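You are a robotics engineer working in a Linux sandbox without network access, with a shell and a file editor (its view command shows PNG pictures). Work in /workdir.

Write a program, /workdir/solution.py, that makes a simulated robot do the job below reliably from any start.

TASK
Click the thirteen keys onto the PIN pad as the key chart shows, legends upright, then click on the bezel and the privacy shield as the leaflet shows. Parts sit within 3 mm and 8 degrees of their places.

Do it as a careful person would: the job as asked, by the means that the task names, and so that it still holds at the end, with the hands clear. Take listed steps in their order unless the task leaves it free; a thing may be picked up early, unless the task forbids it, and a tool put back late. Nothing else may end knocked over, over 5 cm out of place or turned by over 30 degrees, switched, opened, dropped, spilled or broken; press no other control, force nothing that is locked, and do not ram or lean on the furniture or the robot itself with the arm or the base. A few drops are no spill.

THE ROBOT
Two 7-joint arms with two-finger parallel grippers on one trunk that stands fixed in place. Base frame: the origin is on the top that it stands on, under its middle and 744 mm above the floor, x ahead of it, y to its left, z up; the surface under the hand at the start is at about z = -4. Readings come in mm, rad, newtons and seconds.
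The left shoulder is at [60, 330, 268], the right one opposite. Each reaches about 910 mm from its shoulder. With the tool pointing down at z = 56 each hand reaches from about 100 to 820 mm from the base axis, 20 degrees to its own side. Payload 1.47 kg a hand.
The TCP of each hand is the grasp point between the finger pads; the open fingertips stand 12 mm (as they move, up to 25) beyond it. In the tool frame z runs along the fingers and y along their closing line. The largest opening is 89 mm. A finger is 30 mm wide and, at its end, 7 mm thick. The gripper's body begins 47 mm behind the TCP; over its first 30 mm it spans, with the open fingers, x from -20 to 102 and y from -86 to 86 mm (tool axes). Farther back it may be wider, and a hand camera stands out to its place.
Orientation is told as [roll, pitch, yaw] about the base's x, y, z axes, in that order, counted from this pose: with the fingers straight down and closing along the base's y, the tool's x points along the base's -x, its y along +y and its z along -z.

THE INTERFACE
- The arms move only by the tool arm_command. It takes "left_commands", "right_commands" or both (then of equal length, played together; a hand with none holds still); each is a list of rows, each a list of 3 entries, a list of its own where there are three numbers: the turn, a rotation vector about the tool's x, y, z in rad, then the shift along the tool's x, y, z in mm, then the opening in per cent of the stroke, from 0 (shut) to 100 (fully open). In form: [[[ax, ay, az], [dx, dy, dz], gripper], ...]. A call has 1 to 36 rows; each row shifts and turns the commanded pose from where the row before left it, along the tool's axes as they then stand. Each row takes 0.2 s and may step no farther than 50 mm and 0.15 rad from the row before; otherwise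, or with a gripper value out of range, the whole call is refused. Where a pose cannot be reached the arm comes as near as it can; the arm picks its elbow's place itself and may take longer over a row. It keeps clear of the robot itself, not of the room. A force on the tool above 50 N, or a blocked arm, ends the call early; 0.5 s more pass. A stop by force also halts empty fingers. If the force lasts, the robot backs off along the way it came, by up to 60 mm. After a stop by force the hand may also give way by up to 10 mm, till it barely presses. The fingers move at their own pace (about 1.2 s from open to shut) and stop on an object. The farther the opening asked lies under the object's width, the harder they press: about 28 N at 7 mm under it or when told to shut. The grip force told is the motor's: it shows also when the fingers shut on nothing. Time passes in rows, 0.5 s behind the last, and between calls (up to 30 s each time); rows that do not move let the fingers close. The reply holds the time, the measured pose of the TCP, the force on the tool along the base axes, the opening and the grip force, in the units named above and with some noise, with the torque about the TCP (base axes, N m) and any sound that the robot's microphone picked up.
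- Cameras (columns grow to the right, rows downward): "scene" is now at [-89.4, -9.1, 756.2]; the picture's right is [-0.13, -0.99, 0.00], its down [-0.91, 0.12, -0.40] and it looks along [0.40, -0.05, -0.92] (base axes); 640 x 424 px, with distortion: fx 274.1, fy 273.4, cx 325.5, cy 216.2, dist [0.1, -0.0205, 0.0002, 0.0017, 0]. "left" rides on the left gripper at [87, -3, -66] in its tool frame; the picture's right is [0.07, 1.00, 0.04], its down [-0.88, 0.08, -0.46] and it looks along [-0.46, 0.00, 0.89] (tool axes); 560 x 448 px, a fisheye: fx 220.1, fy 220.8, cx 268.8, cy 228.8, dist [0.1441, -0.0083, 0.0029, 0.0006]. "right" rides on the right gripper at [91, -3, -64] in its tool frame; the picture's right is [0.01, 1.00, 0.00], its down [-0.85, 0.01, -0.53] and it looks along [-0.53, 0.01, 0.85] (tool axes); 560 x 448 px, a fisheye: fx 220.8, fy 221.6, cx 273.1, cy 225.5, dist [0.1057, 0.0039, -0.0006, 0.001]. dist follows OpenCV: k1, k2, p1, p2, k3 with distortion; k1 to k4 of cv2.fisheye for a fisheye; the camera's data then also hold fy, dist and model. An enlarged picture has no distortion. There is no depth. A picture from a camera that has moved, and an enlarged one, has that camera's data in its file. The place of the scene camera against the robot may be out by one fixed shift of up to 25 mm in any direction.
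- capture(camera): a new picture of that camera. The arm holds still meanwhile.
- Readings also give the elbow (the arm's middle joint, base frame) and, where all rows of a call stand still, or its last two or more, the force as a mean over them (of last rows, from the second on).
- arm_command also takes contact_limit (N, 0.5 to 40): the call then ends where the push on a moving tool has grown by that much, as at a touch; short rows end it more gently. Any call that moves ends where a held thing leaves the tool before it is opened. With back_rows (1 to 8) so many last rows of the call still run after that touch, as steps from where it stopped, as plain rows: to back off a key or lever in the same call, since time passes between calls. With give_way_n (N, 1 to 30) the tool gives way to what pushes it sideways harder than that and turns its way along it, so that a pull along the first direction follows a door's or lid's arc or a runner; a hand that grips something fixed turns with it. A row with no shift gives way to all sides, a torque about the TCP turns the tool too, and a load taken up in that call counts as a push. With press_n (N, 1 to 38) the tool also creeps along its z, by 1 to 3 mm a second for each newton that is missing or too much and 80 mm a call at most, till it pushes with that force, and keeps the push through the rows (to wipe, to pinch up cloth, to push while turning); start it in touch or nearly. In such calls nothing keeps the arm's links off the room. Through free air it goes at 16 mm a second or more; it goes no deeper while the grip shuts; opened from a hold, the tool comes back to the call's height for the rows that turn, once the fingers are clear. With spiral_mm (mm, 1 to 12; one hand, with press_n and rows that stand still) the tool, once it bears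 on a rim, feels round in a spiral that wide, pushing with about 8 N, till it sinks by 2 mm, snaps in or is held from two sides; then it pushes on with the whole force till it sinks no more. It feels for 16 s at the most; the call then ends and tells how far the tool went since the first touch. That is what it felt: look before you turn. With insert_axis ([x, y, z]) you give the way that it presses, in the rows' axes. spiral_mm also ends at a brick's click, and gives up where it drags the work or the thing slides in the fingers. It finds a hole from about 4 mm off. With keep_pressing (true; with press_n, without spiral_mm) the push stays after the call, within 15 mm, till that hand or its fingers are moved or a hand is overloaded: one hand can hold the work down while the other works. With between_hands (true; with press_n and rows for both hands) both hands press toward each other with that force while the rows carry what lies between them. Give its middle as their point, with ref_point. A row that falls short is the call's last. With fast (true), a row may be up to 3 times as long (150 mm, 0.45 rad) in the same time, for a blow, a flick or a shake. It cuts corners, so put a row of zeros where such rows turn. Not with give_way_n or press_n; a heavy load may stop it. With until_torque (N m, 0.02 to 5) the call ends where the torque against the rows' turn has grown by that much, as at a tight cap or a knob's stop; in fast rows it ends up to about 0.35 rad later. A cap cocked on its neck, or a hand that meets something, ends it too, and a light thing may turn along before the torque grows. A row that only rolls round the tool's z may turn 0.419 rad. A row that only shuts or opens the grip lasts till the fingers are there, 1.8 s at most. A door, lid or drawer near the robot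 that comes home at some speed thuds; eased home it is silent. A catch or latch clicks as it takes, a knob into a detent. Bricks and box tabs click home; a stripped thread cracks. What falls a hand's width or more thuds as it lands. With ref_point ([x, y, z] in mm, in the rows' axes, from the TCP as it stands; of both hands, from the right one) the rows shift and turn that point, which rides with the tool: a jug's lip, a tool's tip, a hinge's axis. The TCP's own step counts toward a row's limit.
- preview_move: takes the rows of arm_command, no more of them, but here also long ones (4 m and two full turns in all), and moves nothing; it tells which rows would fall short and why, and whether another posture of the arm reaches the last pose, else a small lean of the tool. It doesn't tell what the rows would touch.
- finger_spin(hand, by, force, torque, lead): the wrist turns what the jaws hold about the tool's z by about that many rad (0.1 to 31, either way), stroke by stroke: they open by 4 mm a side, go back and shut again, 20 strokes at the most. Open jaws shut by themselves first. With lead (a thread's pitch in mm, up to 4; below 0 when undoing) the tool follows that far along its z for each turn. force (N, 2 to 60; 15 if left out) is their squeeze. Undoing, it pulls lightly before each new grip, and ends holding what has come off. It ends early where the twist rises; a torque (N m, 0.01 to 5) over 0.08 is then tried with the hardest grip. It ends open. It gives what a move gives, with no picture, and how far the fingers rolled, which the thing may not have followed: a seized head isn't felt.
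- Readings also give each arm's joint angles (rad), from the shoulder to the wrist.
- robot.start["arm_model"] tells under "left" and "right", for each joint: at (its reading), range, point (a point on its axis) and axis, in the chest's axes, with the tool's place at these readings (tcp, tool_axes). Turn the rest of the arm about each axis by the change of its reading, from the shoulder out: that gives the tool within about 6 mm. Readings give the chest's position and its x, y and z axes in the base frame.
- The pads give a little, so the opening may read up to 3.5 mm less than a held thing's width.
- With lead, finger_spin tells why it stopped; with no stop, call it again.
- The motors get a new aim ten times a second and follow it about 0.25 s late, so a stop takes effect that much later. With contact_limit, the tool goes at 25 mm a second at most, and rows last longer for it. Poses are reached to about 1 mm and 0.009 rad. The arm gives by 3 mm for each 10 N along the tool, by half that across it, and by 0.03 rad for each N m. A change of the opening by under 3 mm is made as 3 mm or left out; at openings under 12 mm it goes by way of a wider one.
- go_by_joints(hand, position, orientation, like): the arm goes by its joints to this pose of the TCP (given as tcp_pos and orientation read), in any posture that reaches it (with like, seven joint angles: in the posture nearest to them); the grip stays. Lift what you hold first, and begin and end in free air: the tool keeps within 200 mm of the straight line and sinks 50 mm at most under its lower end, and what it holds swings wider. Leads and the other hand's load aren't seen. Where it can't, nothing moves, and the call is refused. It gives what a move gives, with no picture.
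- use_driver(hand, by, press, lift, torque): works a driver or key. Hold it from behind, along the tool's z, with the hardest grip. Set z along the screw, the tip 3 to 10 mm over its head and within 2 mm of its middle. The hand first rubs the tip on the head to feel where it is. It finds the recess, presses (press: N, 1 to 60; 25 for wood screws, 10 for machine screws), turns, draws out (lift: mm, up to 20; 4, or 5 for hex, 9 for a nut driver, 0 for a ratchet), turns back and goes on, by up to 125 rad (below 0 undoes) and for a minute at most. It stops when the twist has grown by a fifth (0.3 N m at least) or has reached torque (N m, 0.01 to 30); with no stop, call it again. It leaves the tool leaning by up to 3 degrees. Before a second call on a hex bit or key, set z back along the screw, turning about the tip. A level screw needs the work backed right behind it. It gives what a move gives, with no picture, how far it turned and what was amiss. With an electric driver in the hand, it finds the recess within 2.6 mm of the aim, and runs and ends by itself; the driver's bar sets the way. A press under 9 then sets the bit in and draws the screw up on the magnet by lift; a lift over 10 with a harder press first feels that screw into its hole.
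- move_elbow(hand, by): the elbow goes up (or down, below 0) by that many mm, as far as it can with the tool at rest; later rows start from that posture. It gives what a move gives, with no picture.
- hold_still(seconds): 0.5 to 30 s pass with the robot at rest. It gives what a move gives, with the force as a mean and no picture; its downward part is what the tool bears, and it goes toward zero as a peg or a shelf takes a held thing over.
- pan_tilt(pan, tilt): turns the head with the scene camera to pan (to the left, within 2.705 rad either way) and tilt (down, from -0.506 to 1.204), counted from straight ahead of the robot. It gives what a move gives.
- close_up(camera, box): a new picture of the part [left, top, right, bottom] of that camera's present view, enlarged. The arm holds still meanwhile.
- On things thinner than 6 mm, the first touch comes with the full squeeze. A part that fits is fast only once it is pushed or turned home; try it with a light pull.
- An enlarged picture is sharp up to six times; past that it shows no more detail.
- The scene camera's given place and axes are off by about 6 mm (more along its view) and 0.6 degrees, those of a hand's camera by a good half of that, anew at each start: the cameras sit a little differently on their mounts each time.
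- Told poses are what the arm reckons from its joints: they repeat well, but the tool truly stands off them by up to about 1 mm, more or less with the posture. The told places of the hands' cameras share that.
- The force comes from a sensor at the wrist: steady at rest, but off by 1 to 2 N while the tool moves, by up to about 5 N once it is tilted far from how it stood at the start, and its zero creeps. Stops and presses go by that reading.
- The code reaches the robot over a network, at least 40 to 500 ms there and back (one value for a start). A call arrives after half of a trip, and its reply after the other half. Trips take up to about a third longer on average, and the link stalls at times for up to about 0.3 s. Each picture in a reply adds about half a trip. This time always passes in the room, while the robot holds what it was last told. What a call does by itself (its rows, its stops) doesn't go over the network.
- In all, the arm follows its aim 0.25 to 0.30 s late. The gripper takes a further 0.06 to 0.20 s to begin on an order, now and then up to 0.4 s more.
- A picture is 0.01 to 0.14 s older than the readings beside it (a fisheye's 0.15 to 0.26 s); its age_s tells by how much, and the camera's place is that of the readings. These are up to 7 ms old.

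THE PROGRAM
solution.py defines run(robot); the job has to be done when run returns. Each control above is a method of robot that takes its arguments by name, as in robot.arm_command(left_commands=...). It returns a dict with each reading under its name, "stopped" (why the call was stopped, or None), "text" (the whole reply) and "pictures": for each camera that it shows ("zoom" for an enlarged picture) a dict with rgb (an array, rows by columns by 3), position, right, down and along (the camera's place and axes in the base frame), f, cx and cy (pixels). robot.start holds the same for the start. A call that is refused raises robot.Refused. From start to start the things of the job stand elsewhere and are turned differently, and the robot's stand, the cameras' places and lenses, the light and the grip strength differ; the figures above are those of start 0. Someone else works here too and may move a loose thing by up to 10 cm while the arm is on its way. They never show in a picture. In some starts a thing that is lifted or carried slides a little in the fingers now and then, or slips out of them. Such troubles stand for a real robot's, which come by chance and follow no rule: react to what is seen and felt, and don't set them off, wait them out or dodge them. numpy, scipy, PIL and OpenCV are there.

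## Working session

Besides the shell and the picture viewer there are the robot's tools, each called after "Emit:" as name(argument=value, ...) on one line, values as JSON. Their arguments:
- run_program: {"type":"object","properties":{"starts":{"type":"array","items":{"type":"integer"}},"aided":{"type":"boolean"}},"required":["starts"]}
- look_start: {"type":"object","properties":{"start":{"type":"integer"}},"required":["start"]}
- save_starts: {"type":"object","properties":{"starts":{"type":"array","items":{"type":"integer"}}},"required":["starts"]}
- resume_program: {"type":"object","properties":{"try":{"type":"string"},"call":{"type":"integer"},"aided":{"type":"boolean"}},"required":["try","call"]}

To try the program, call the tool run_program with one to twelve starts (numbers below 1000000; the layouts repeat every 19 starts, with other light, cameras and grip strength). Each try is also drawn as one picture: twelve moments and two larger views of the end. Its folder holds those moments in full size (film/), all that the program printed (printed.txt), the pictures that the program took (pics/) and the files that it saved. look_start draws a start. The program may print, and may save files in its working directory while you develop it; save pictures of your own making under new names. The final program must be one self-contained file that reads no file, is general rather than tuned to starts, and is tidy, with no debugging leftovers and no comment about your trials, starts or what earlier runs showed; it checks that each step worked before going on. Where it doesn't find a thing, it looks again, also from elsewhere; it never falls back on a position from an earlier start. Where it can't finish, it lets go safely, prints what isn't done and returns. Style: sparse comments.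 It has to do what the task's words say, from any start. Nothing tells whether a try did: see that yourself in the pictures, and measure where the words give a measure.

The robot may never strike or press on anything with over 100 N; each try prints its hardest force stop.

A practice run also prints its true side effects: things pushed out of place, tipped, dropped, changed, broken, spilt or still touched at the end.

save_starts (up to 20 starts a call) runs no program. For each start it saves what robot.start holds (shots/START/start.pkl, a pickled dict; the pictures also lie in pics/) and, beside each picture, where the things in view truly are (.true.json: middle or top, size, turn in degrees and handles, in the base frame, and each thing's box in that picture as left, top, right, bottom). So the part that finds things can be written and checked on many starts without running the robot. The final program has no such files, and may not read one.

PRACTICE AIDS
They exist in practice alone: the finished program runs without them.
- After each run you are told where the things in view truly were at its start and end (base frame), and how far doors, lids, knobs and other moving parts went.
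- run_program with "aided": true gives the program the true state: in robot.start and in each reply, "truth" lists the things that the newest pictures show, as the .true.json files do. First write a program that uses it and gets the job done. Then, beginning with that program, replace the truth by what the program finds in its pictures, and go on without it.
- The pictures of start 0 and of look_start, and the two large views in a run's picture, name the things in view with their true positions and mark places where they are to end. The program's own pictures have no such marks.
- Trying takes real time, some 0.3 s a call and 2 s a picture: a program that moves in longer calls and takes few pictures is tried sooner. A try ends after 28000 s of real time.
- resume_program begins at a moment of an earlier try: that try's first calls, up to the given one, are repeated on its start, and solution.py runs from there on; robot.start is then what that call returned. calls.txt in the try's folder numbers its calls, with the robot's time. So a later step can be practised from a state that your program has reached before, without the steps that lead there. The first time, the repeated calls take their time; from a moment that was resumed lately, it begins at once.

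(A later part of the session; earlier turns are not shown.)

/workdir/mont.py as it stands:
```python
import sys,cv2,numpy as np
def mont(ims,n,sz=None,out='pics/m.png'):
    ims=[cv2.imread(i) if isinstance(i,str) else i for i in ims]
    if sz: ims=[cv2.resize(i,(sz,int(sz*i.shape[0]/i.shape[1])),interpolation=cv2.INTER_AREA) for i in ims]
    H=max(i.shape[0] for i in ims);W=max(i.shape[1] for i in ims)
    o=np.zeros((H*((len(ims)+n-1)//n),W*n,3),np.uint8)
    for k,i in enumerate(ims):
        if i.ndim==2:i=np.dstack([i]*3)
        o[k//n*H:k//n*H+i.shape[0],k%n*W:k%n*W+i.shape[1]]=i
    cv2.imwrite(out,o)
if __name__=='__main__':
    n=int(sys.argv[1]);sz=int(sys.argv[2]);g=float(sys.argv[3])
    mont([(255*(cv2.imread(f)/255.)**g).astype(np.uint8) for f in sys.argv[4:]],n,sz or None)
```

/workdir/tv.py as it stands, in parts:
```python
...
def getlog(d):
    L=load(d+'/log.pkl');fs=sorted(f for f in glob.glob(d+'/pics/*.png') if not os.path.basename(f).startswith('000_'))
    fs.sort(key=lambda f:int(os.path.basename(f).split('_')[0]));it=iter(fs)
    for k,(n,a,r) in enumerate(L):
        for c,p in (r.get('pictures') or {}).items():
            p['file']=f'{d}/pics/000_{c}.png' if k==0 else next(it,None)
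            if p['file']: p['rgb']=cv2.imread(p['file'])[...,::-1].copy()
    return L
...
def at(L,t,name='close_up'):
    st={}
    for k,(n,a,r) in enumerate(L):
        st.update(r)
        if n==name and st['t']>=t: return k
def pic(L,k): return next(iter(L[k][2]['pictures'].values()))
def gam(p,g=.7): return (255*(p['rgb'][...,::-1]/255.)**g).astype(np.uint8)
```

Emit:
run_program(starts=[1,2,3,4,5,6,7,8,19], aided=true)

```text
start 1: the program ran to its end; ended at 1401 s after 748 calls; force stops 1, the hardest at 78 N; side effects: none; picture: runs/013_start1/film.png
truly, at the start (base frame, mm): number one key middle [108.0, -71.0, 0.0], turned -1.0 degrees; number two key middle [106.0, -238.0, 0.0], turned -73.0 degrees; number three key middle [372.0, -175.0, 0.0], turned 130.0 degrees; number four key middle [468.0, 392.0, 0.0], turned 71.0 degrees; number five key middle [262.0, -122.0, 0.0], turned -96.0 degrees; number six key middle [377.0, 284.0, 0.0], turned -96.0 degrees; number seven key middle [431.0, -81.0, 0.0], turned -100.0 degrees; number eight key middle [297.0, 276.0, 0.0], turned -99.0 degrees; number nine key middle [483.0, 182.0, 0.0], turned 4.0 degrees; number zero key middle [248.0, 402.0, 0.0], turned -125.0 degrees; cancel key middle [426.0, -6.0, 0.0], turned 85.0 degrees; clear key middle [224.0, 209.0, 0.0], turned -44.0 degrees; enter key middle [498.0, -142.0, 0.0], turned 123.0 degrees; key bezel middle [198.0, 48.0, 2.0], turned 165.0 degrees; privacy shield middle [327.0, -59.0, 12.0], turned 173.0 degrees; key chart middle [600.0, 278.0, 127.0], turned -86.0 degrees
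truly, at the end (base frame, mm): number one key middle [380.0, 97.0, 31.0], turned -88.0 degrees; number two key middle [381.0, 75.0, 31.0], turned -85.0 degrees; number three key middle [382.0, 53.0, 31.0], turned -89.0 degrees; number four key middle [363.0, 97.0, 31.0], turned -88.0 degrees; number five key middle [364.0, 75.0, 31.0], turned -87.0 degrees; number six key middle [365.0, 53.0, 31.0], turned -88.0 degrees; number seven key middle [346.0, 96.0, 31.0], turned -88.0 degrees; number eight key middle [347.0, 74.0, 31.0], turned -88.0 degrees; number nine key middle [348.0, 52.0, 31.0], turned -88.0 degrees; number zero key middle [330.0, 74.0, 31.0], turned -88.0 degrees; cancel key middle [312.0, 95.0, 31.0], turned -90.0 degrees; clear key middle [313.0, 73.0, 31.0], turned -88.0 degrees; enter key middle [314.0, 51.0, 31.0], turned -89.0 degrees; key bezel middle [349.0, 74.0, 32.0], turned -88.0 degrees; privacy shield middle [354.0, 74.0, 48.0], turned -88.0 degrees; key chart middle [600.0, 278.0, 127.0], turned -86.0 degrees

calls 749 real 1034 cpu 87

start 2: the program ran to its end; ended at 883 s after 499 calls; force stops 0; side effects: none; picture: runs/013_start2/film.png
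truly, at the start (base frame, mm): number one key middle [456.0, 46.0, 0.0], turned -88.0 degrees; number two key middle [345.0, -158.0, 0.0], turned -53.0 degrees; number three key middle [242.0, 291.0, 0.0], turned 117.0 degrees; number four key middle [471.0, -247.0, 0.0], turned -61.0 degrees; number five key middle [369.0, -191.0, 0.0], turned 100.0 degrees; number six key middle [271.0, 164.0, 0.0], turned -80.0 degrees; number seven key middle [424.0, -131.0, 0.0], turned 158.0 degrees; number eight key middle [216.0, -108.0, 0.0], turned -19.0 degrees; number nine key middle [322.0, 89.0, 0.0], turned 140.0 degrees; number zero key middle [281.0, 208.0, 0.0], turned 74.0 degrees; cancel key middle [302.0, -102.0, 0.0], turned 29.0 degrees; clear key middle [239.0, -296.0, 0.0], turned 154.0 degrees; enter key middle [388.0, 95.0, 0.0], turned 128.0 degrees; key bezel middle [357.0, 254.0, 2.0], turned 171.0 degrees; privacy shield middle [368.0, -264.0, 12.0], turned 92.0 degrees; pin pad leaflet middle [637.0, -185.0, 127.0], turned -88.0 degrees
truly, at the end (base frame, mm): number one key middle [456.0, 46.0, 0.0], turned -88.0 degrees; number two key middle [374.0, -11.0, 31.0], turned -88.0 degrees; number three key middle [375.0, -33.0, 31.0], turned -88.0 degrees; number four key middle [356.0, 10.0, 31.0], turned -87.0 degrees; number five key middle [357.0, -12.0, 31.0], turned -88.0 degrees; number six key middle [358.0, -34.0, 31.0], turned -88.0 degrees; number seven key middle [339.0, 9.0, 31.0], turned -88.0 degrees; number eight key middle [340.0, -13.0, 31.0], turned -87.0 degrees; number nine key middle [341.0, -35.0, 31.0], turned -88.0 degrees; number zero key middle [323.0, -14.0, 31.0], turned -88.0 degrees; cancel key middle [305.0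, 7.0, 31.0], turned -88.0 degrees; clear key middle [306.0, -15.0, 31.0], turned -87.0 degrees; enter key middle [307.0, -37.0, 31.0], turned -88.0 degrees; key bezel middle [357.0, 254.0, 2.0], turned 171.0 degrees; privacy shield middle [368.0, -264.0, 12.0], turned 92.0 degrees; key chart middle [610.0, 178.0, 127.0], turned -90.0 degrees
truly, parts that move: first receipt printer turns from 0 (shut) to 40 (open) degrees: -0 at the start, -0 to -0 on the way, -0 at the end
Stopped: the key 1 is out of reach. Not fitted: key 1, bezel, shield
calls 500 real 720 cpu 60

start 3: the program ran to its end; ended at 2022 s after 1122 calls; force stops 0; side effects: none; picture: runs/013_start3/film.png
truly, at the start (base frame, mm): number one key middle [309.0, 109.0, -1.0], turned 82.0 degrees; number two key middle [343.0, -308.0, -1.0], turned -33.0 degrees; number three key middle [410.0, -105.0, -1.0], turned 15.0 degrees; number four key middle [313.0, -126.0, -1.0], turned 123.0 degrees; number five key middle [207.0, -30.0, -1.0], turned -17.0 degrees; number six key middle [184.0, 27.0, -1.0], turned -171.0 degrees; number seven key middle [206.0, 137.0, -1.0], turned -65.0 degrees; number eight key middle [206.0, -185.0, -1.0], turned 120.0 degrees; number nine key middle [262.0, 140.0, -1.0], turned 32.0 degrees; number zero key middle [405.0, 105.0, -1.0], turned -68.0 degrees; cancel key middle [254.0, -103.0, -1.0], turned -166.0 degrees; clear key middle [448.0, -18.0, -1.0], turned -153.0 degrees; enter key middle [347.0, 141.0, -1.0], turned -44.0 degrees; key bezel middle [238.0, 279.0, 1.0], turned 33.0 degrees; privacy shield middle [448.0, -200.0, 11.0], turned 36.0 degrees; key chart middle [560.0, 196.0, 126.0], turned -72.0 degrees
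truly, at the end (base frame, mm): number one key middle [347.0, 15.0, 30.0], turned -82.0 degrees; number two key middle [350.0, -7.0, 30.0], turned -82.0 degrees; number three key middle [353.0, -29.0, 30.0], turned -82.0 degrees; number four key middle [330.0, 13.0, 30.0], turned -83.0 degrees; number five key middle [333.0, -9.0, 30.0], turned -82.0 degrees; number six key middle [336.0, -31.0, 30.0], turned -83.0 degrees; number seven key middle [313.0, 10.0, 30.0], turned -83.0 degrees; number eight key middle [209.0, -50.0, -1.0], turned -42.0 degrees; number nine key middle [319.0, -33.0, 30.0], turned -82.0 degrees; number zero key middle [299.0, -14.0, 30.0], turned -83.0 degrees; cancel key middle [279.0, 6.0, 30.0], turned -81.0 degrees; clear key middle [282.0, -16.0, 30.0], turned -82.0 degrees; enter key middle [285.0, -38.0, 30.0], turned -83.0 degrees; key bezel middle [238.0, 279.0, 1.0], turned 33.0 degrees; privacy shield middle [448.0, -200.0, 11.0], turned 36.0 degrees; pin pad leaflet middle [628.0, -147.0, 126.0], turned -82.0 degrees
Stopped: the key 8 slipped out of the fingers. Not fitted: key 8, bezel, shield
calls 1123 real 1766 cpu 444

start 4: the program ran to its end; ended at 1440 s after 822 calls; force stops 0; side effects: none; picture: runs/013_start4/film.png
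truly, at the start (base frame, mm): number one key middle [310.0, 67.0, 1.0], turned -91.0 degrees; number two key middle [257.0, -339.0, 1.0], turned 79.0 degrees; number three key middle [451.0, -115.0, 1.0], turned 74.0 degrees; number four key middle [115.0, -99.0, 1.0], turned -8.0 degrees; number five key middle [340.0, -151.0, 1.0], turned -180.0 degrees; number six key middle [273.0, 162.0, 1.0], turned 18.0 degrees; number seven key middle [223.0, -138.0, 1.0], turned -97.0 degrees; number eight key middle [106.0, 95.0, 1.0], turned -91.0 degrees; number nine key middle [440.0, -35.0, 1.0], turned -30.0 degrees; cancel key middle [180.0, -152.0, 1.0], turned 21.0 degrees; clear key middle [280.0, 127.0, 1.0], turned -18.0 degrees; enter key middle [212.0, 61.0, 1.0], turned -99.0 degrees; key bezel middle [119.0, 211.0, 4.0], turned -65.0 degrees; privacy shield middle [389.0, -443.0, 14.0], turned -168.0 degrees; carton of lens covers middle [682.0, -459.0, 133.0], turned -91.0 degrees; carton of light guides middle [682.0, -455.0, 78.0], turned -86.0 degrees
truly, at the end (base frame, mm): number one key middle [314.0, -8.0, 32.0], turned -76.0 degrees; number two key middle [319.0, -30.0, 32.0], turned -77.0 degrees; number three key middle [325.0, -51.0, 32.0], turned -76.0 degrees; number four key middle [298.0, -12.0, 32.0], turned -76.0 degrees; number five key middle [303.0, -34.0, 32.0], turned -76.0 degrees; number six key middle [308.0, -55.0, 32.0], turned -76.0 degrees; number seven key middle [281.0, -16.0, 32.0], turned -75.0 degrees; number eight key middle [286.0, -38.0, 32.0], turned -75.0 degrees; number nine key middle [292.0, -59.0, 32.0], turned -76.0 degrees; number zero key middle [270.0, -42.0, 32.0], turned -76.0 degrees; cancel key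 middle [248.0, -25.0, 32.0], turned -75.0 degrees; clear key middle [253.0, -46.0, 32.0], turned -76.0 degrees; enter key middle [259.0, -67.0, 32.0], turned -76.0 degrees; key bezel middle [288.0, -37.0, 34.0], turned -76.0 degrees; privacy shield middle [293.0, -36.0, 51.0], turned -76.0 degrees; pin pad leaflet middle [614.0, -133.0, 128.0], turned -75.0 degrees

calls 823 real 1184 cpu 144

start 5: the program ran to its end; ended at 2538 s after 1486 calls; force stops 0; side effects: none; picture: runs/013_start5/film.png
truly, at the start (base frame, mm): number one key middle [132.0, 169.0, 2.0], turned -110.0 degrees; number two key middle [199.0, -258.0, 2.0], turned 46.0 degrees; number three key middle [422.0, -202.0, 2.0], turned 83.0 degrees; number four key middle [373.0, 8.0, 2.0], turned 105.0 degrees; number five key middle [216.0, -216.0, 2.0], turned 68.0 degrees; number six key middle [350.0, -268.0, 2.0], turned 111.0 degrees; number seven key middle [244.0, -392.0, 2.0], turned 117.0 degrees; number eight key middle [323.0, 81.0, 2.0], turned -161.0 degrees; number nine key middle [269.0, 123.0, 2.0], turned 151.0 degrees; number zero key middle [219.0, -80.0, 2.0], turned 140.0 degrees; cancel key middle [468.0, -134.0, 2.0], turned -40.0 degrees; clear key middle [445.0, 174.0, 2.0], turned -84.0 degrees; enter key middle [470.0, -199.0, 2.0], turned -42.0 degrees; key bezel middle [171.0, 58.0, 4.0], turned 165.0 degrees; privacy shield middle [391.0, -341.0, 14.0], turned -61.0 degrees; carton of lens covers middle [595.0, -624.0, 134.0], turned -104.0 degrees
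truly, at the end (base frame, mm): number one key middle [360.0, -86.0, 33.0], turned -93.0 degrees; number two key middle [359.0, -108.0, 33.0], turned -92.0 degrees; number three key middle [358.0, -130.0, 33.0], turned -93.0 degrees; number four key middle [343.0, -85.0, 33.0], turned -93.0 degrees; number five key middle [342.0, -107.0, 33.0], turned -93.0 degrees; number six key middle [341.0, -129.0, 33.0], turned -93.0 degrees; number seven key middle [326.0, -84.0, 33.0], turned -93.0 degrees; number eight key middle [325.0, -106.0, 33.0], turned -93.0 degrees; number nine key middle [324.0, -128.0, 33.0], turned -94.0 degrees; number zero key middle [308.0, -106.0, 33.0], turned -93.0 degrees; cancel key middle [292.0, -83.0, 33.0], turned -92.0 degrees; clear key middle [291.0, -105.0, 33.0], turned -93.0 degrees; enter key middle [290.0, -127.0, 33.0], turned -89.0 degrees; key bezel middle [282.0, 63.0, 4.0], turned -97.0 degrees; privacy shield middle [287.0, 63.0, 20.0], turned -97.0 degrees; key chart middle [618.0, 81.0, 129.0], turned -97.0 degrees
Stopped: the fingers missed the bezel. Not fitted: bezel, shield
calls 1487 real 1909 cpu 315

start 6: the program ran to its end; ended at 2472 s after 1580 calls; force stops 0; side effects: none; picture: runs/013_start6/film.png
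truly, at the start (base frame, mm): number one key middle [48.0, 182.0, 0.0], turned -54.0 degrees; number two key middle [362.0, 439.0, 0.0], turned -15.0 degrees; number three key middle [213.0, 10.0, 0.0], turned -69.0 degrees; number four key middle [303.0, -275.0, 0.0], turned 137.0 degrees; number five key middle [185.0, 214.0, 0.0], turned -135.0 degrees; number six key middle [284.0, 441.0, 0.0], turned 172.0 degrees; number seven key middle [384.0, -14.0, 0.0], turned 111.0 degrees; number eight key middle [198.0, 61.0, 0.0], turned 136.0 degrees; number nine key middle [296.0, 276.0, 0.0], turned 23.0 degrees; number zero key middle [471.0, 218.0, 0.0], turned -134.0 degrees; cancel key middle [285.0, 52.0, 0.0], turned -80.0 degrees; clear key middle [234.0, 296.0, 0.0], turned 89.0 degrees; enter key middle [122.0, 35.0, 0.0], turned 136.0 degrees; key bezel middle [413.0, 284.0, 3.0], turned -97.0 degrees; privacy shield middle [393.0, -153.0, 13.0], turned -47.0 degrees; key chart middle [600.0, 294.0, 127.0], turned -90.0 degrees
truly, at the end (base frame, mm): number one key middle [347.0, 163.0, 31.0], turned -88.0 degrees; number two key middle [347.0, 141.0, 31.0], turned -88.0 degrees; number three key middle [348.0, 119.0, 31.0], turned -88.0 degrees; number four key middle [330.0, 162.0, 31.0], turned -90.0 degrees; number five key middle [330.0, 140.0, 31.0], turned -90.0 degrees; number six key middle [331.0, 118.0, 31.0], turned -91.0 degrees; number seven key middle [313.0, 162.0, 31.0], turned -88.0 degrees; number eight key middle [313.0, 140.0, 31.0], turned -89.0 degrees; number nine key middle [314.0, 118.0, 31.0], turned -88.0 degrees; number zero key middle [296.0, 140.0, 31.0], turned -88.0 degrees; cancel key middle [279.0, 161.0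, 31.0], turned -89.0 degrees; clear key middle [279.0, 139.0, 31.0], turned -91.0 degrees; enter key middle [280.0, 117.0, 31.0], turned -89.0 degrees; key bezel middle [283.0, -6.0, 3.0], turned -92.0 degrees; privacy shield middle [288.0, -6.0, 19.0], turned -92.0 degrees; pin pad leaflet middle [592.0, -48.0, 127.0], turned -87.0 degrees
truly, parts that move: first receipt printer turns from 0 (shut) to 40 (open) degrees: -0 at the start, -0 to -0 on the way, -0 at the end
Stopped: the fingers missed the bezel. Not fitted: bezel, shield
calls 1581 real 1975 cpu 358

start 7: the program ran to its end; ended at 2079 s after 1124 calls; force stops 0; side effects: none; picture: runs/013_start7/film.png
truly, at the start (base frame, mm): number one key middle [93.0, 5.0, -2.0], turned -105.0 degrees; number two key middle [314.0, -299.0, -2.0], turned -37.0 degrees; number three key middle [141.0, 284.0, -2.0], turned 30.0 degrees; number four key middle [464.0, -286.0, -2.0], turned -13.0 degrees; number five key middle [451.0, -118.0, -2.0], turned 82.0 degrees; number six key middle [409.0, -321.0, -2.0], turned -35.0 degrees; number seven key middle [123.0, 217.0, -2.0], turned 176.0 degrees; number eight key middle [160.0, 168.0, -2.0], turned 120.0 degrees; number nine key middle [420.0, 72.0, -2.0], turned 35.0 degrees; number zero key middle [228.0, 286.0, -2.0], turned 89.0 degrees; cancel key middle [185.0, -95.0, -2.0], turned -38.0 degrees; clear key middle [373.0, -197.0, -2.0], turned -92.0 degrees; enter key middle [235.0, -190.0, -2.0], turned 32.0 degrees; key bezel middle [261.0, 164.0, 1.0], turned -144.0 degrees; privacy shield middle [284.0, -394.0, 11.0], turned -36.0 degrees; key chart middle [549.0, 240.0, 125.0], turned -65.0 degrees
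truly, at the end (base frame, mm): number one key middle [354.0, 0.0, 29.0], turned -82.0 degrees; number two key middle [357.0, -21.0, 29.0], turned -82.0 degrees; number three key middle [361.0, -43.0, 29.0], turned -81.0 degrees; number four key middle [337.0, -2.0, 29.0], turned -82.0 degrees; number five key middle [341.0, -24.0, 29.0], turned -82.0 degrees; number six key middle [344.0, -46.0, 29.0], turned -81.0 degrees; number seven key middle [321.0, -5.0, 29.0], turned -82.0 degrees; number eight key middle [324.0, -26.0, 29.0], turned -79.0 degrees; number nine key middle [327.0, -48.0, 29.0], turned -84.0 degrees; number zero key middle [307.0, -29.0, 29.0], turned -81.0 degrees; cancel key middle [287.0, -10.0, 29.0], turned -81.0 degrees; clear key middle [290.0, -31.0, 29.0], turned -82.0 degrees; enter key middle [293.0, -53.0, 29.0], turned -82.0 degrees; key bezel middle [326.0, -26.0, 31.0], turned -82.0 degrees; privacy shield middle [331.0, -25.0, 47.0], turned -82.0 degrees; key chart middle [549.0, 240.0, 125.0], turned -65.0 degrees
Stopped: the shield is out of reach. Not fitted: shield
calls 1125 real 1682 cpu 285

start 8: the program ran to its end; ended at 1395 s after 932 calls; force stops 0; side effects: none; picture: runs/013_start8/film.png
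truly, at the start (base frame, mm): number one key middle [212.0, 266.0, 2.0], turned 91.0 degrees; number two key middle [247.0, -321.0, 2.0], turned 163.0 degrees; number three key middle [202.0, -1.0, 2.0], turned -143.0 degrees; number four key middle [211.0, 355.0, 2.0], turned -144.0 degrees; number five key middle [205.0, 70.0, 2.0], turned -60.0 degrees; number six key middle [384.0, 145.0, 2.0], turned -62.0 degrees; number seven key middle [287.0, -401.0, 2.0], turned 157.0 degrees; number eight key middle [148.0, 199.0, 2.0], turned -105.0 degrees; number nine key middle [442.0, -13.0, 2.0], turned -138.0 degrees; number zero key middle [223.0, -98.0, 2.0], turned -29.0 degrees; cancel key middle [147.0, 20.0, 2.0], turned -138.0 degrees; clear key middle [220.0, -218.0, 2.0], turned -151.0 degrees; enter key middle [241.0, 138.0, 2.0], turned -91.0 degrees; key bezel middle [338.0, -143.0, 4.0], turned -88.0 degrees; privacy shield middle [374.0, -296.0, 14.0], turned 14.0 degrees; pin pad leaflet middle [563.0, -213.0, 129.0], turned -93.0 degrees
truly, at the end (base frame, mm): number one key middle [357.0, 30.0, 33.0], turned -94.0 degrees; number two key middle [355.0, 8.0, 33.0], turned -95.0 degrees; number three key middle [354.0, -14.0, 33.0], turned -94.0 degrees; number four key middle [340.0, 31.0, 33.0], turned -95.0 degrees; number five key middle [338.0, 9.0, 33.0], turned -95.0 degrees; number six key middle [337.0, -13.0, 33.0], turned -93.0 degrees; number seven key middle [323.0, 32.0, 33.0], turned -94.0 degrees; number eight key middle [322.0, 10.0, 33.0], turned -92.0 degrees; number nine key middle [320.0, -12.0, 33.0], turned -95.0 degrees; number zero key middle [305.0, 11.0, 33.0], turned -94.0 degrees; cancel key middle [289.0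, 34.0, 33.0], turned -95.0 degrees; clear key middle [288.0, 12.0, 33.0], turned -94.0 degrees; enter key middle [286.0, -10.0, 33.0], turned -95.0 degrees; key bezel middle [324.0, 10.0, 35.0], turned -94.0 degrees; privacy shield middle [329.0, 10.0, 51.0], turned -94.0 degrees; pin pad leaflet middle [563.0, -213.0, 129.0], turned -93.0 degrees

calls 933 real 1123 cpu 132

start 19: the program ran to its end; ended at 1520 s after 829 calls; force stops 0; side effects: none; picture: runs/013_start19/film.png
truly, at the start (base frame, mm): number one key middle [470.0, 181.0, 5.0], turned -147.0 degrees; number two key middle [368.0, -236.0, 5.0], turned 117.0 degrees; number three key middle [300.0, 130.0, 5.0], turned 169.0 degrees; number four key middle [382.0, -155.0, 5.0], turned -3.0 degrees; number five key middle [167.0, 273.0, 5.0], turned -23.0 degrees; number six key middle [189.0, 121.0, 5.0], turned 24.0 degrees; number seven key middle [143.0, 38.0, 5.0], turned 155.0 degrees; number eight key middle [210.0, -154.0, 5.0], turned 157.0 degrees; number nine key middle [296.0, -123.0, 5.0], turned -91.0 degrees; number zero key middle [261.0, 119.0, 5.0], turned 125.0 degrees; cancel key middle [289.0, 179.0, 5.0], turned 89.0 degrees; clear key middle [313.0, -330.0, 5.0], turned -87.0 degrees; enter key middle [177.0, -179.0, 5.0], turned -154.0 degrees; key bezel middle [111.0, -56.0, 8.0], turned 78.0 degrees; privacy shield middle [389.0, 170.0, 18.0], turned 76.0 degrees; key chart middle [613.0, 193.0, 132.0], turned -93.0 degrees
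truly, at the end (base frame, mm): number one key middle [351.0, 17.0, 36.0], turned -92.0 degrees; number two key middle [349.0, -5.0, 36.0], turned -96.0 degrees; number three key middle [348.0, -27.0, 36.0], turned -93.0 degrees; number four key middle [334.0, 18.0, 36.0], turned -96.0 degrees; number five key middle [332.0, -4.0, 36.0], turned -93.0 degrees; number six key middle [331.0, -26.0, 36.0], turned -93.0 degrees; number seven key middle [317.0, 19.0, 36.0], turned -94.0 degrees; number eight key middle [315.0, -3.0, 36.0], turned -93.0 degrees; number nine key middle [314.0, -25.0, 36.0], turned -93.0 degrees; number zero key middle [298.0, -2.0, 36.0], turned -94.0 degrees; cancel key middle [283.0, 21.0, 36.0], turned -92.0 degrees; clear key middle [281.0, -1.0, 36.0], turned -94.0 degrees; enter key middle [280.0, -23.0, 36.0], turned -93.0 degrees; key bezel middle [317.0, -3.0, 38.0], turned -94.0 degrees; privacy shield middle [322.0, -3.0, 54.0], turned -94.0 degrees; key chart middle [613.0, 193.0, 132.0], turned -93.0 degrees

calls 830 real 1171 cpu 125
```

```bash
cd /workdir && for s in 1 2 4 8 19; do echo "== $s"; grep -n -E "SETBACK|STOPPED|HEARD|move t|preview" runs/013_start$s/out.txt | cut -c1-170 | head -24; done
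```

```text
== 1
41:key 2 plan right w 12 cost 13 park 0 [ 105. -239.   -6.] 4 move t 307.9
71:SETBACK the fingers missed the key 5 570.4
108:key 0 plan left w 12 cost 4 park 0 [248. 402.  -6.] 4 move t 882.3
149:  proud 1.3 press 10 [0.2 0.6 0.8] [-0.5 -2.3 11.7] 60.5 ['snap']   STOPPED stopped in row 3 (right hand): the held thing left the tool; the commanded pose is now the
160:  proud 1.6 press 24 [ 1.1  0.5 -3.9] [-0.8 -2.6 26.6] 76.7 ['snap']   STOPPED stopped in row 5 (right hand): the held thing left the tool; the commanded pose is now 
164:SETBACK the shield does not sit right 1293.6
174:  HEARD pop
175:  STOPPED stopped in row 3 (left hand): the force on the tool passed its limit at 78 N (the readings 1353.9
179:  proud 1.2 press 24 [ 0.3  0.5 -3.1] [-5.9  3.4 29.1] 76.7 ['pop', 'snap']   STOPPED stopped in row 4 (left hand): the held thing left the tool; the commanded pose i
== 2
28:key 1 plan right w 17 cost 6 park 0 [455.  46.  -6.] 4 move t 174.5
30:SETBACK something is in the way of the key 1 182.6
31:SETBACK the key 1 is out of reach 182.6
116:SETBACK the key 1 is out of reach 865.9
117:SETBACK the key 1 is out of reach 865.9
== 4
60:SETBACK the key 5 does not lie as expected 449.5
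125:bezel plan left w 3 cost 18 park 0 [118. 210.  -5.] 4 move t 935.4
138:  proud 1.0 press 10 [-0.   1.  -1.3] [0.6 0.6 6.6] 65.6 ['snap']   STOPPED stopped in row 1 (right hand): the held thing left the tool; the commanded pose is now the
149:  proud 1.1 press 24 [ 0.6  1.3 -0.6] [-5.1 -3.3 32. ] 68.0 ['snap']   STOPPED stopped in row 5 (right hand): the held thing left the tool; the commanded pose is now 
153:SETBACK the shield does not sit right 1102.8
162:  HEARD pop
166:  proud 1.3 press 10 [ 0.  -0.1 -0.9] [-1.9 -1.3 10.2] 72.0 ['pop', 'snap']   STOPPED stopped in row 3 (right hand): the held thing left the tool; the commanded pose 
170:SETBACK the shield does not sit right 1176.9
179:  HEARD pop
189:SETBACK the shield does not sit right 1277.4
198:  HEARD pop
202:  proud 1.1 press 10 [-0.7  1.2 -0.4] [-2.6  0.1  8.6] 72.8 ['pop', 'snap']   STOPPED stopped in row 1 (right hand): the held thing left the tool; the commanded pose 
206:SETBACK the shield does not sit right 1353.1
215:  HEARD pop, pop
219:  proud 1.0 press 10 [ 1.1 -0.2 -0.1] [-1.1 -0.6  7.3] 73.6 ['pop', 'pop', 'snap']   STOPPED stopped in row 5 (right hand): the held thing left the tool; the commande
== 8
34:  HEARD thud
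35:  STOPPED stopped in row 7 (right hand): the held thing left the tool; the commanded pose is now the 222.4
36:SETBACK the key 1 slipped out of the fingers 222.4
62:  STOPPED stopped in row 10 (right hand): the held thing left the tool; the commanded pose is now th 412.9
63:SETBACK the key 4 slipped out of the fingers 412.9
100:key 9 plan right w 17 cost 22 park 0 [442. -13.  -4.] 4 move t 675.7
147:  proud 1.2 press 10 [ 0.5  1.  -0.8] [-3.4 -0.8  9. ] 64.7 ['snap']   STOPPED stopped in row 5 (right hand): the held thing left the tool; the commanded pose is now 
151:SETBACK the bezel does not sit right 1007.4
202:SETBACK the bezel is nowhere to be seen 1239.3
214:SETBACK the bezel does not lie as expected 1286.6
217:  proud -0.0   STOPPED stopped in row 3 (left hand): the held thing left the tool; the commanded pose is now the  1311.3
218:press 38 [ 1.4  0.8 -2.3] [-2.6  8.2 37.4] 67.1 []   STOPPED stopped in row 5 (left hand): the held thing left the tool; the commanded pose is now the  1318.0
229:  proud 1.5 press 24 [ 0.5  0.5 -1.2] [-3.7 -4.7 30.3] 72.8 ['snap']   STOPPED stopped in row 5 (right hand): the held thing left the tool; the commanded pose is now 
== 19
60:  preview: row 12: the arm would meet the other arm; short by
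61:  preview: row 13: the arm would meet the other arm; short by
62:  preview: row 15: the arm would meet the other arm; short by
64:  preview: row 12: the arm would meet the other arm; short by
65:  preview: row 13: the arm would meet the other arm; short by
66:  preview: row 15: the arm would meet the other arm; short by
68:  preview: row 11: the arm would meet the other arm; short by
69:  preview: row 13: the arm would meet the other arm; short by
70:  preview: row 15: the arm would meet the other arm; short by
71:key 5 plan left w 12 cost 10 park 0 [167. 274.  -0.] 4 move t 452.6
156:  proud 1.5 press 24 [ 0.5 -0.5 -3.3] [-3.8  2.  24.7] 77.6 ['snap']   STOPPED stopped in row 5 (left hand): the held thing left the tool; the commanded pose is now t
160:SETBACK the shield does not sit right 1190.6
169:  HEARD pop
176:SETBACK the shield does not sit right 1284.8
186:SETBACK the shield does not lie as expected 1324.7
198:  HEARD pop, pop
200:SETBACK the shield sits askew in the fingers 1393.6
215:  proud 1.2 press 24 [-0.3 -0.3 -0.9] [-5.1  6.1 32.1] 71.6 ['snap']   STOPPED stopped in row 4 (left hand): the held thing left the tool; the commanded pose is now t
```

```bash
cd /workdir && for s in 5 6 7; do echo "== $s"; grep -n -A42 -m1 "^bezel plan" runs/013_start$s/out.txt | cut -c1-170 ; done
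```

```text
== 5
168:bezel plan right w 76 cost 0 park 0 [172.  60.  -4.] 4  t 945.2
169- <- examine right [171.  55. 111.] 1
170-  measure bezel 0.84 0.85 [172.1  60.   -4.2] 0.0
171-  picked [172.1  60.   -4.2] gap 75.8 off [-0.2  0.8  0.7]
172-  measure bezel 0.66 0.67 [ 325.4 -107.    52.3] 0.0
173-  hold change [ 1.  -0.4  0.1] [-0.1  0.1  0.8]
174-  insert (0, 0) [ 0.5 -0.3 -6.2] [ 1.  -0.2 -1.8]
175-  proud 1.2 press 10 [ 0.2  0.8 -0.4] [-0.4 -1.4  8.4] 64.4 ['snap'] after 0.0
176-  measure bezel 0.5 0.44 [ 325.4 -108.6   25.8] 0.0
177-  sits ([-0.1, -1.8, -0.3], 1)
178-shield plan right w 82.6 cost 0 park 0 [ 390. -342.   -4.] 4  t 998.3
179- <- examine right [ 399. -338.  111.] 1
180-  measure shield 0.94 0.94 [ 390.7 -342.1   -4.1] 0.0
181-  picked [ 390.7 -342.1   -4.1] gap 82.9 off [-0.1 -0.2  0.4]
182-  measure shield 0.79 0.81 [ 333.1 -106.8   58.3] 0.0
183-  hold change [ 0.3 -0.1 -0.3] [ 0.1  0.  -0.1]
184-  insert (0, 0) [ 0.6 -0.4 -1.6] [ 0.4 -0.2  0.2]
185-  proud 1.5 press 24 [ 0.8 -0.2 -3.5] [-1.5 -5.1 28.5] 77.3 ['snap']   STOPPED stopped in row 5 (right hand): the held thing left the tool; the commanded pose is now 
186-after 0.1
187-  measure shield 0.47 0.53 [ 330.7 -107.2   31.8] 0.0
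188-  sits None
189-SETBACK the shield does not sit right 1053.4
190-  measure shield 0.44 0.59 [ 329.1 -108.6   28.6] 2.2
191-  sits ([-3.1, -1.5, -3.5], 2)
192-shield:0.46/0.44  <- examine right [360. -66. 220.] 6
193-shield:0.49/0.47  <- examine right [273. -91. 219.] 2
194- <- examine right [ 110. -295.  331.] 0
195-  patch (array([ 337., -116.,   26.]), np.float64(87.0))
196-  leaning 0.65 [ 336. -106.   39.] [-93.   2.]
197-shield plan right w 82.6 cost 0 park 0 [ 336. -106.   39.] 4  t 1070.2
198- <- examine right [ 348. -104.  121.] 9
199-  measure shield 0.39 0.6 [ 335.8 -106.2   36. ] 3.4
200-  picked [ 335.8 -106.2   36. ] gap 82.9 off [-0.2 -1.5  0.9]
201-  HEARD pop
202-  measure shield 0.42 0.55 [ 332.5 -104.7   56.7] 1.4
203-  hold change [-0.7 -2.   1.5] [ 1.  -0.8 -0.2]
204-  insert (0, 0) [  0.8  -0.4 -13. ] [ 0.  -0.7  0.7]
205-  insert (1.1, 0) [  0.3   0.4 -13.2] [ 0.7 -0.8  0.2]
206-  insert (-1.1, 0) [ -0.2   0.1 -16. ] [-0.5 -0.6  0.5]
207-  insert (0, 1) [  0.9   0.3 -13.3] [ 0.3 -0.5  0.9]
208-  insert (0, -1) [  0.2   0.6 -12.9] [ 1.6 -1.1  1.1]
209-  insert (0, 0) [  0.1  -0.4 -16. ] [-0.1 -0.5  0.8]
210-  insert (0, 0) [  0.9   0.4 -13.3] [0.7 0.  0.8]
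== 6
145:bezel plan left w 76 cost 0 park 0 [411. 285.  -6.] 4  t 934.6
146-bezel:0.73/0.86  <- examine left [415. 285. 108.] 3
147-  measure bezel 0.89 0.89 [411.2 284.6  -5.6] 0.0
148-  picked [411.2 284.6  -5.6] gap 76.0 off [ 0.2 -0.8 -0.1]
149-  measure bezel 0.68 0.7 [313.4 141.5  50.5] 0.0
150-  hold change [-0.4 -0.6  0.1] [-0.  -0.   0.2]
151-  insert (0, 0) [-0.1 -0.  -1.2] [-0.6  0.5  1.3]
152-  proud 1.2 press 10 [0.2 0.3 0.7] [-2.4  2.  10. ] 59.6 ['snap'] after 0.1
153-  measure bezel 0.56 0.48 [313.3 141.9  24.1] 0.0
154-  sits ([-0.2, 1.3, -0.4], 0)
155-shield plan right w 82.6 cost 0 park 0 [ 394. -153.   -6.] 4  t 991.2
156- <- examine right [ 402. -147.  109.] 1
157-  measure shield 0.93 0.93 [ 393.5 -153.1   -6.2] 0.0
158-  picked [ 393.5 -153.1   -6.2] gap 82.8 off [ 0.1 -0.1  0.1]
159-  measure shield 0.57 0.77 [320.8 140.2  57.4] 0.7
160-  hold change [-0.1 -0.3 -0.5] [0.2 0.1 0.2]
161-  insert (0, 0) [ 0.3 -0.1 -1.3] [ 0.7 -0.8  0.8]
162-  proud 1.4 press 24 [ 0.5  1.7 -2.8] [-0.5 -2.6 25.4] 74.0 ['snap']   STOPPED stopped in row 5 (right hand): the held thing left the tool; the commanded pose is now 
163-after 0.2
164-  measure shield 0.51 0.56 [325.3 139.9  32.9] 0.0
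165-  sits ([4.3, -0.0, 2.0], 0)
166-SETBACK the shield does not sit right 1052.1
167-  measure shield 0.57 0.59 [325.6 140.1  33. ] 0.0
168-  sits ([4.6, 0.1, 2.1], 0)
169- <- examine left [145. 276. 329.] 0
170- <- examine left [436. 190. 219.] 3
171-shield:0.49/0.40  <- examine left [375. 140. 220.] 2
172-  patch (array([317., 146.,  25.]), np.float64(2.0))
173-  leaning 0.48 [362. 142.  40.] [-89.  34.]
174- <- examine left [285. 234. 220.] 0
175- <- examine left [287.  98. 220.] 1
176- <- examine right [ 143. -329.  330.] 0
177- <- examine left [297.  94. 222.] 1
178- <- examine left [231. 340. 330.] 5
179- <- examine right [ 170. -491.  220.] 1
180- <- examine right [ 256. -467.  221.] 1
181- <- examine right [ 373. -474.  221.] 3
182- <- examine right [ 493. -478.  220.] 1
183- <- examine right [ 170. -369.  219.] 3
184- <- examine right [ 251. -363.  221.] 0
185- <- examine right [ 370. -365.  220.] 0
186- <- examine right [ 491. -367.  221.] 0
187- <- examine right [  38. -162.  218.] 1
== 7
168:bezel plan left w 76 cost 0 park 0 [259. 167.  -9.] 4  t 1202.5
169- <- examine left [262. 165. 106.] 1
170-  measure bezel 0.88 0.88 [260.  165.8  -7.4] 0.0
171-  picked [260.  165.8  -7.4] gap 76.6 off [0.4 0.2 0.8]
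172-  measure bezel 0.77 0.76 [324.1 -25.6  48.4] 0.0
173-  hold change [ 0.1 -0.5  0.2] [0.  0.2 0.4]
174-  insert (0, 0) [ 0.  -0.2 -1. ] [ 0.   0.5 -0.1]
175-  proud 1.3 press 17 [ 0.8 -0.5 -0.4] [-1.2  2.1 15.8] 62.4 ['snap']   STOPPED stopped in row 5 (left hand): the held thing left the tool; the commanded pose is now t
176-after 0.0
177-  measure bezel 0.57 0.54 [323.9 -25.   22.9] 0.0
178-  sits ([-0.1, 1.5, -0.1], 0)
179-shield plan right w 82.6 cost 4 park 0 [ 284. -394.   -8.] 4 move t 1259.1
180- <- examine right [ 295. -376.  107.] 0
181-  measure shield 0.96 0.96 [ 283.5 -393.7   -8. ] 0.0
182-  picked [ 283.5 -393.7   -8. ] gap 82.5 off [0.1 0.6 0.2]
183-  set down [ 215. -164.   28.] [ 1.2 -0.4 -0.6] [ 0.471 -0.225  0.405  2.929  0.122  0.621 -0.192]
184-shield:0.64/0.74  <- examine right [ 183. -199.  220.] 5
185-shield plan left w 82.6 cost 0 park 0 [ 211. -170.   -8.] 4  t 1309.5
186- <- examine left [ 216. -163.  107.] 1
187-  measure shield 0.88 0.88 [ 211.4 -170.3   -7.5] 0.0
188-  picked [ 211.4 -170.3   -7.5] gap 82.5 off [ 0.6 -0.1  0.7]
189-  measure shield 0.85 0.85 [329.9 -26.2  55. ] 0.0
190-  hold change [ 0.3 -0.3 -0.2] [-0.2 -0.1 -0.2]
191-  insert (0, 0) [-0.3 -0.3 -1.1] [0.2 0.  0.7]
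192-  proud 1.4 press 24 [ 0.2 -0.4 -2.1] [-1.4  3.  27.4] 74.2 ['snap']   STOPPED stopped in row 3 (left hand): the held thing left the tool; the commanded pose is now t
193-after 1.6
194-  measure shield 0.44 0.48 [328.5 -25.7  28.5] 0.0
195-  sits None
196-SETBACK the shield does not sit right 1380.0
197-  measure shield 0.43 0.49 [328.6 -25.8  29. ] 0.0
198-  sits None
199-  patch (array([327., -19.,  23.]), np.float64(9.0))
200-  leaning 0.57 [371. -21.  37.] [-82.  29.]
201-shield plan right w 82.6 cost 0 park 0 [371. -21.  37.] 4  t 1388.8
202- <- examine right [418. -12. 102.] 6
203-  measure shield 0.15 0.22 [380.4 -16.4  36.8] 0.0
204-SETBACK the shield does not lie as expected 1422.0
205-  measure shield 0.49 0.7 [332.9 -24.5  29.6] 1.7
206-  sits ([2.7, 0.4, 1.1], 2)
207-  proud -0.1 press 38 [ 0.8 -0.6 -3.6] [-5.4 -5.1 40.6] 76.9 []   STOPPED stopped in row 5 (right hand): the held thing left the tool; the commanded pose is now the 1
208-after 0.0
209-  measure shield 0.47 0.66 [333.  -24.5  29.5] 1.6
210-  sits ([2.9, 0.4, 1.0], 2)
```

```bash
cd /workdir && cat > t12.py <<'E'
from tv import *
import sys
ims=[]
for s,t in [(5,1052.5),(6,1051),(7,1379),(8,1006.5),(1,1292.5),(19,1189.5)]:
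    L=getlog(f'runs/013_start{s}');k=at(L,t);ims.append(gam(pic(L,k)))
mont(ims,3,520)
E
python3 t12.py; sed -n '20,32p' runs/013_start2/out.txt | cut -c1-200; echo; grep -n -E "SETBACK|STOPPED|HEARD|move t|fallen|miss" runs/013_start3/out.txt | cut -c1-150 | head -50
```

```text
board 210 0.9 [515. 175.  -6.] -0.0
9:0.96 ENTER:0.94 6:0.93  <- examine left [299. 151. 220.] 11
6:0.92 0:0.97 3:0.95 bezel:0.41/0.88  <- examine left [262. 250. 220.] 0
1:0.95 ENTER:0.88  <- examine left [423.  68. 221.] 1
4:0.92 2:0.94 5:0.96 shield:0.50/0.91  <- examine right [ 381. -257.  220.] 5
7:0.96 2:0.93 5:0.97  <- examine right [ 390. -151.  220.] 3
CLEAR:0.95  <- examine right [ 197. -303.  220.] 1
8:0.98 CANCEL:0.95  <- examine right [ 232. -135.  220.] 0
key 1 plan right w 17 cost 6 park 0 [455.  46.  -6.] 4 move t 174.5
1:0.95  <- examine right [466.  46. 109.] 0
SETBACK something is in the way of the key 1 182.6
SETBACK the key 1 is out of reach 182.6
key 2 plan right w 12 cost 0 park 0 [ 345. -157.   -6.] 4  t 182.6

54:SETBACK the key 4 does not lie as expected 357.3
87:  STOPPED stopped in row 6 (left hand): the held thing left the tool; the commanded pose is now the  574.0
88:SETBACK the key 8 slipped out of the fingers 574.0
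90:  fallen [ 212. -138.   -7.] [(0.59, -129), (0.51, -39), (0.69, -128)]
91:key 8 plan right w 20 cost 0 park 0 [ 214. -139.   -7.] 3 move t 578.1
93:  fallen [ 214. -139.   -7.] [(0.4, 51), (0.37, -129), (0.78, -128)]
94:  fallen [ 213. -140.   -7.] [(0.43, 52), (0.61, 53), (0.74, -128)]
98:  fallen [208. -50.  -7.] [(0.44, 61), (0.41, 43), (0.68, -129)]
99:key 8 plan right w 20 cost 0 park 0 [210. -50.  -7.] 3 move t 641.2
101:  fallen [210. -50.  -7.] [(0.42, 53), (0.55, 55), (0.85, -129)]
102:  fallen [210. -49.  -7.] [(0.38, -132), (0.55, 53), (0.75, -129)]
106:  fallen [170. -12.  -7.] [(0.4, 51), (0.52, 50), (0.7, 51)]
107:key 8 plan right w 20 cost 0 park 0 [171. -11.  -7.] 3 move t 693.0
109:  fallen [171. -11.  -7.] [(0.41, 50), (0.45, 52), (0.78, -129)]
110:  fallen [171. -10.  -7.] [(0.39, 51), (0.62, 52), (0.8, -129)]
115:  fallen [210. -50.  -7.] [(0.45, 63), (0.56, 50), (0.68, -129)]
116:key 8 plan right w 20 cost 0 park 0 [211. -51.  -7.] 3 move t 742.3
118:  fallen [211. -51.  -7.] [(0.38, 53), (0.53, 55), (0.82, -129)]
119:  fallen [211. -51.  -7.] [(0.46, 51), (0.61, 52), (0.73, -129)]
123:  fallen [170. -10.  -7.] [(0.38, 51), (0.48, 87), (0.7, -129)]
124:key 8 plan right w 20 cost 0 park 0 [171. -10.  -7.] 3 move t 796.6
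126:  fallen [171. -10.  -7.] [(0.38, 66), (0.46, 52), (0.75, 51)]
127:  fallen [170. -10.  -7.] [(0.36, 50), (0.57, 52), (0.72, 51)]
131:  fallen [210. -50.  -7.] [(0.49, 62), (0.54, 63), (0.68, -129)]
132:key 8 plan right w 20 cost 0 park 0 [211. -50.  -7.] 3 move t 851.2
134:  fallen [211. -50.  -7.] [(0.38, 51), (0.4, -130), (0.8, 51)]
135:  fallen [211. -50.  -7.] [(0.45, 50), (0.61, 51), (0.72, 50)]
139:  fallen [170. -12.  -7.] [(0.4, 50), (0.49, 80), (0.69, -130)]
140:key 8 plan right w 20 cost 0 park 0 [170. -11.  -7.] 3 move t 903.1
142:  fallen [170. -11.  -7.] [(0.34, 64), (0.45, 51), (0.77, -130)]
143:  fallen [170. -11.  -7.] [(0.44, 50), (0.61, 51), (0.74, -130)]
182:  fallen [210. -48.  -7.] [(0.64, -130), (0.39, 155), (0.69, -130)]
183:key 8 plan right w 20 cost 0 park 0 [211. -49.  -7.] 3 move t 1210.9
185:  fallen [211. -49.  -7.] [(0.33, -130), (0.5, 55), (0.78, -129)]
186:  fallen [211. -49.  -7.] [(0.44, 50), (0.61, 51), (0.73, -130)]
190:  fallen [170. -10.  -7.] [(0.44, 49), (0.51, 57), (0.7, 50)]
191:key 8 plan right w 20 cost 0 park 0 [170. -10.  -7.] 3 move t 1273.2
193:  fallen [170. -10.  -7.] [(0.35, 65), (0.39, -130), (0.77, -130)]
194:  fallen [170. -10.  -7.] [(0.42, -133), (0.61, 51), (0.76, 50)]
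198:  fallen [210. -50.  -7.] [(0.49, 49), (0.36, 61), (0.69, 50)]
199:key 8 plan right w 20 cost 0 park 0 [211. -49.  -7.] 3 move t 1326.3
201:  fallen [211. -49.  -7.] [(0.41, 48), (0.45, 50), (0.81, -130)]
202:  fallen [211. -49.  -7.] [(0.51, 50), (0.61, 51), (0.71, -130)]
206:  fallen [170. -10.  -7.] [(0.45, 48), (0.53, 57), (0.7, 49)]
207:key 8 plan right w 20 cost 0 park 0 [171. -10.  -7.] 3 move t 1377.1
209:  fallen [171. -10.  -7.] [(0.41, 49), (0.44, 50), (0.73, 49)]
210:  fallen [170. -10.  -7.] [(0.42, 49), (0.61, 50), (0.73, 49)]
214:  fallen [210. -50.  -7.] [(0.5, 49), (0.52, 36), (0.68, 49)]
215:key 8 plan right w 20 cost 0 park 0 [211. -50.  -7.] 3 move t 1428.4
217:  fallen [211. -50.  -7.] [(0.4, 51), (0.54, 53), (0.82, -131)]
```

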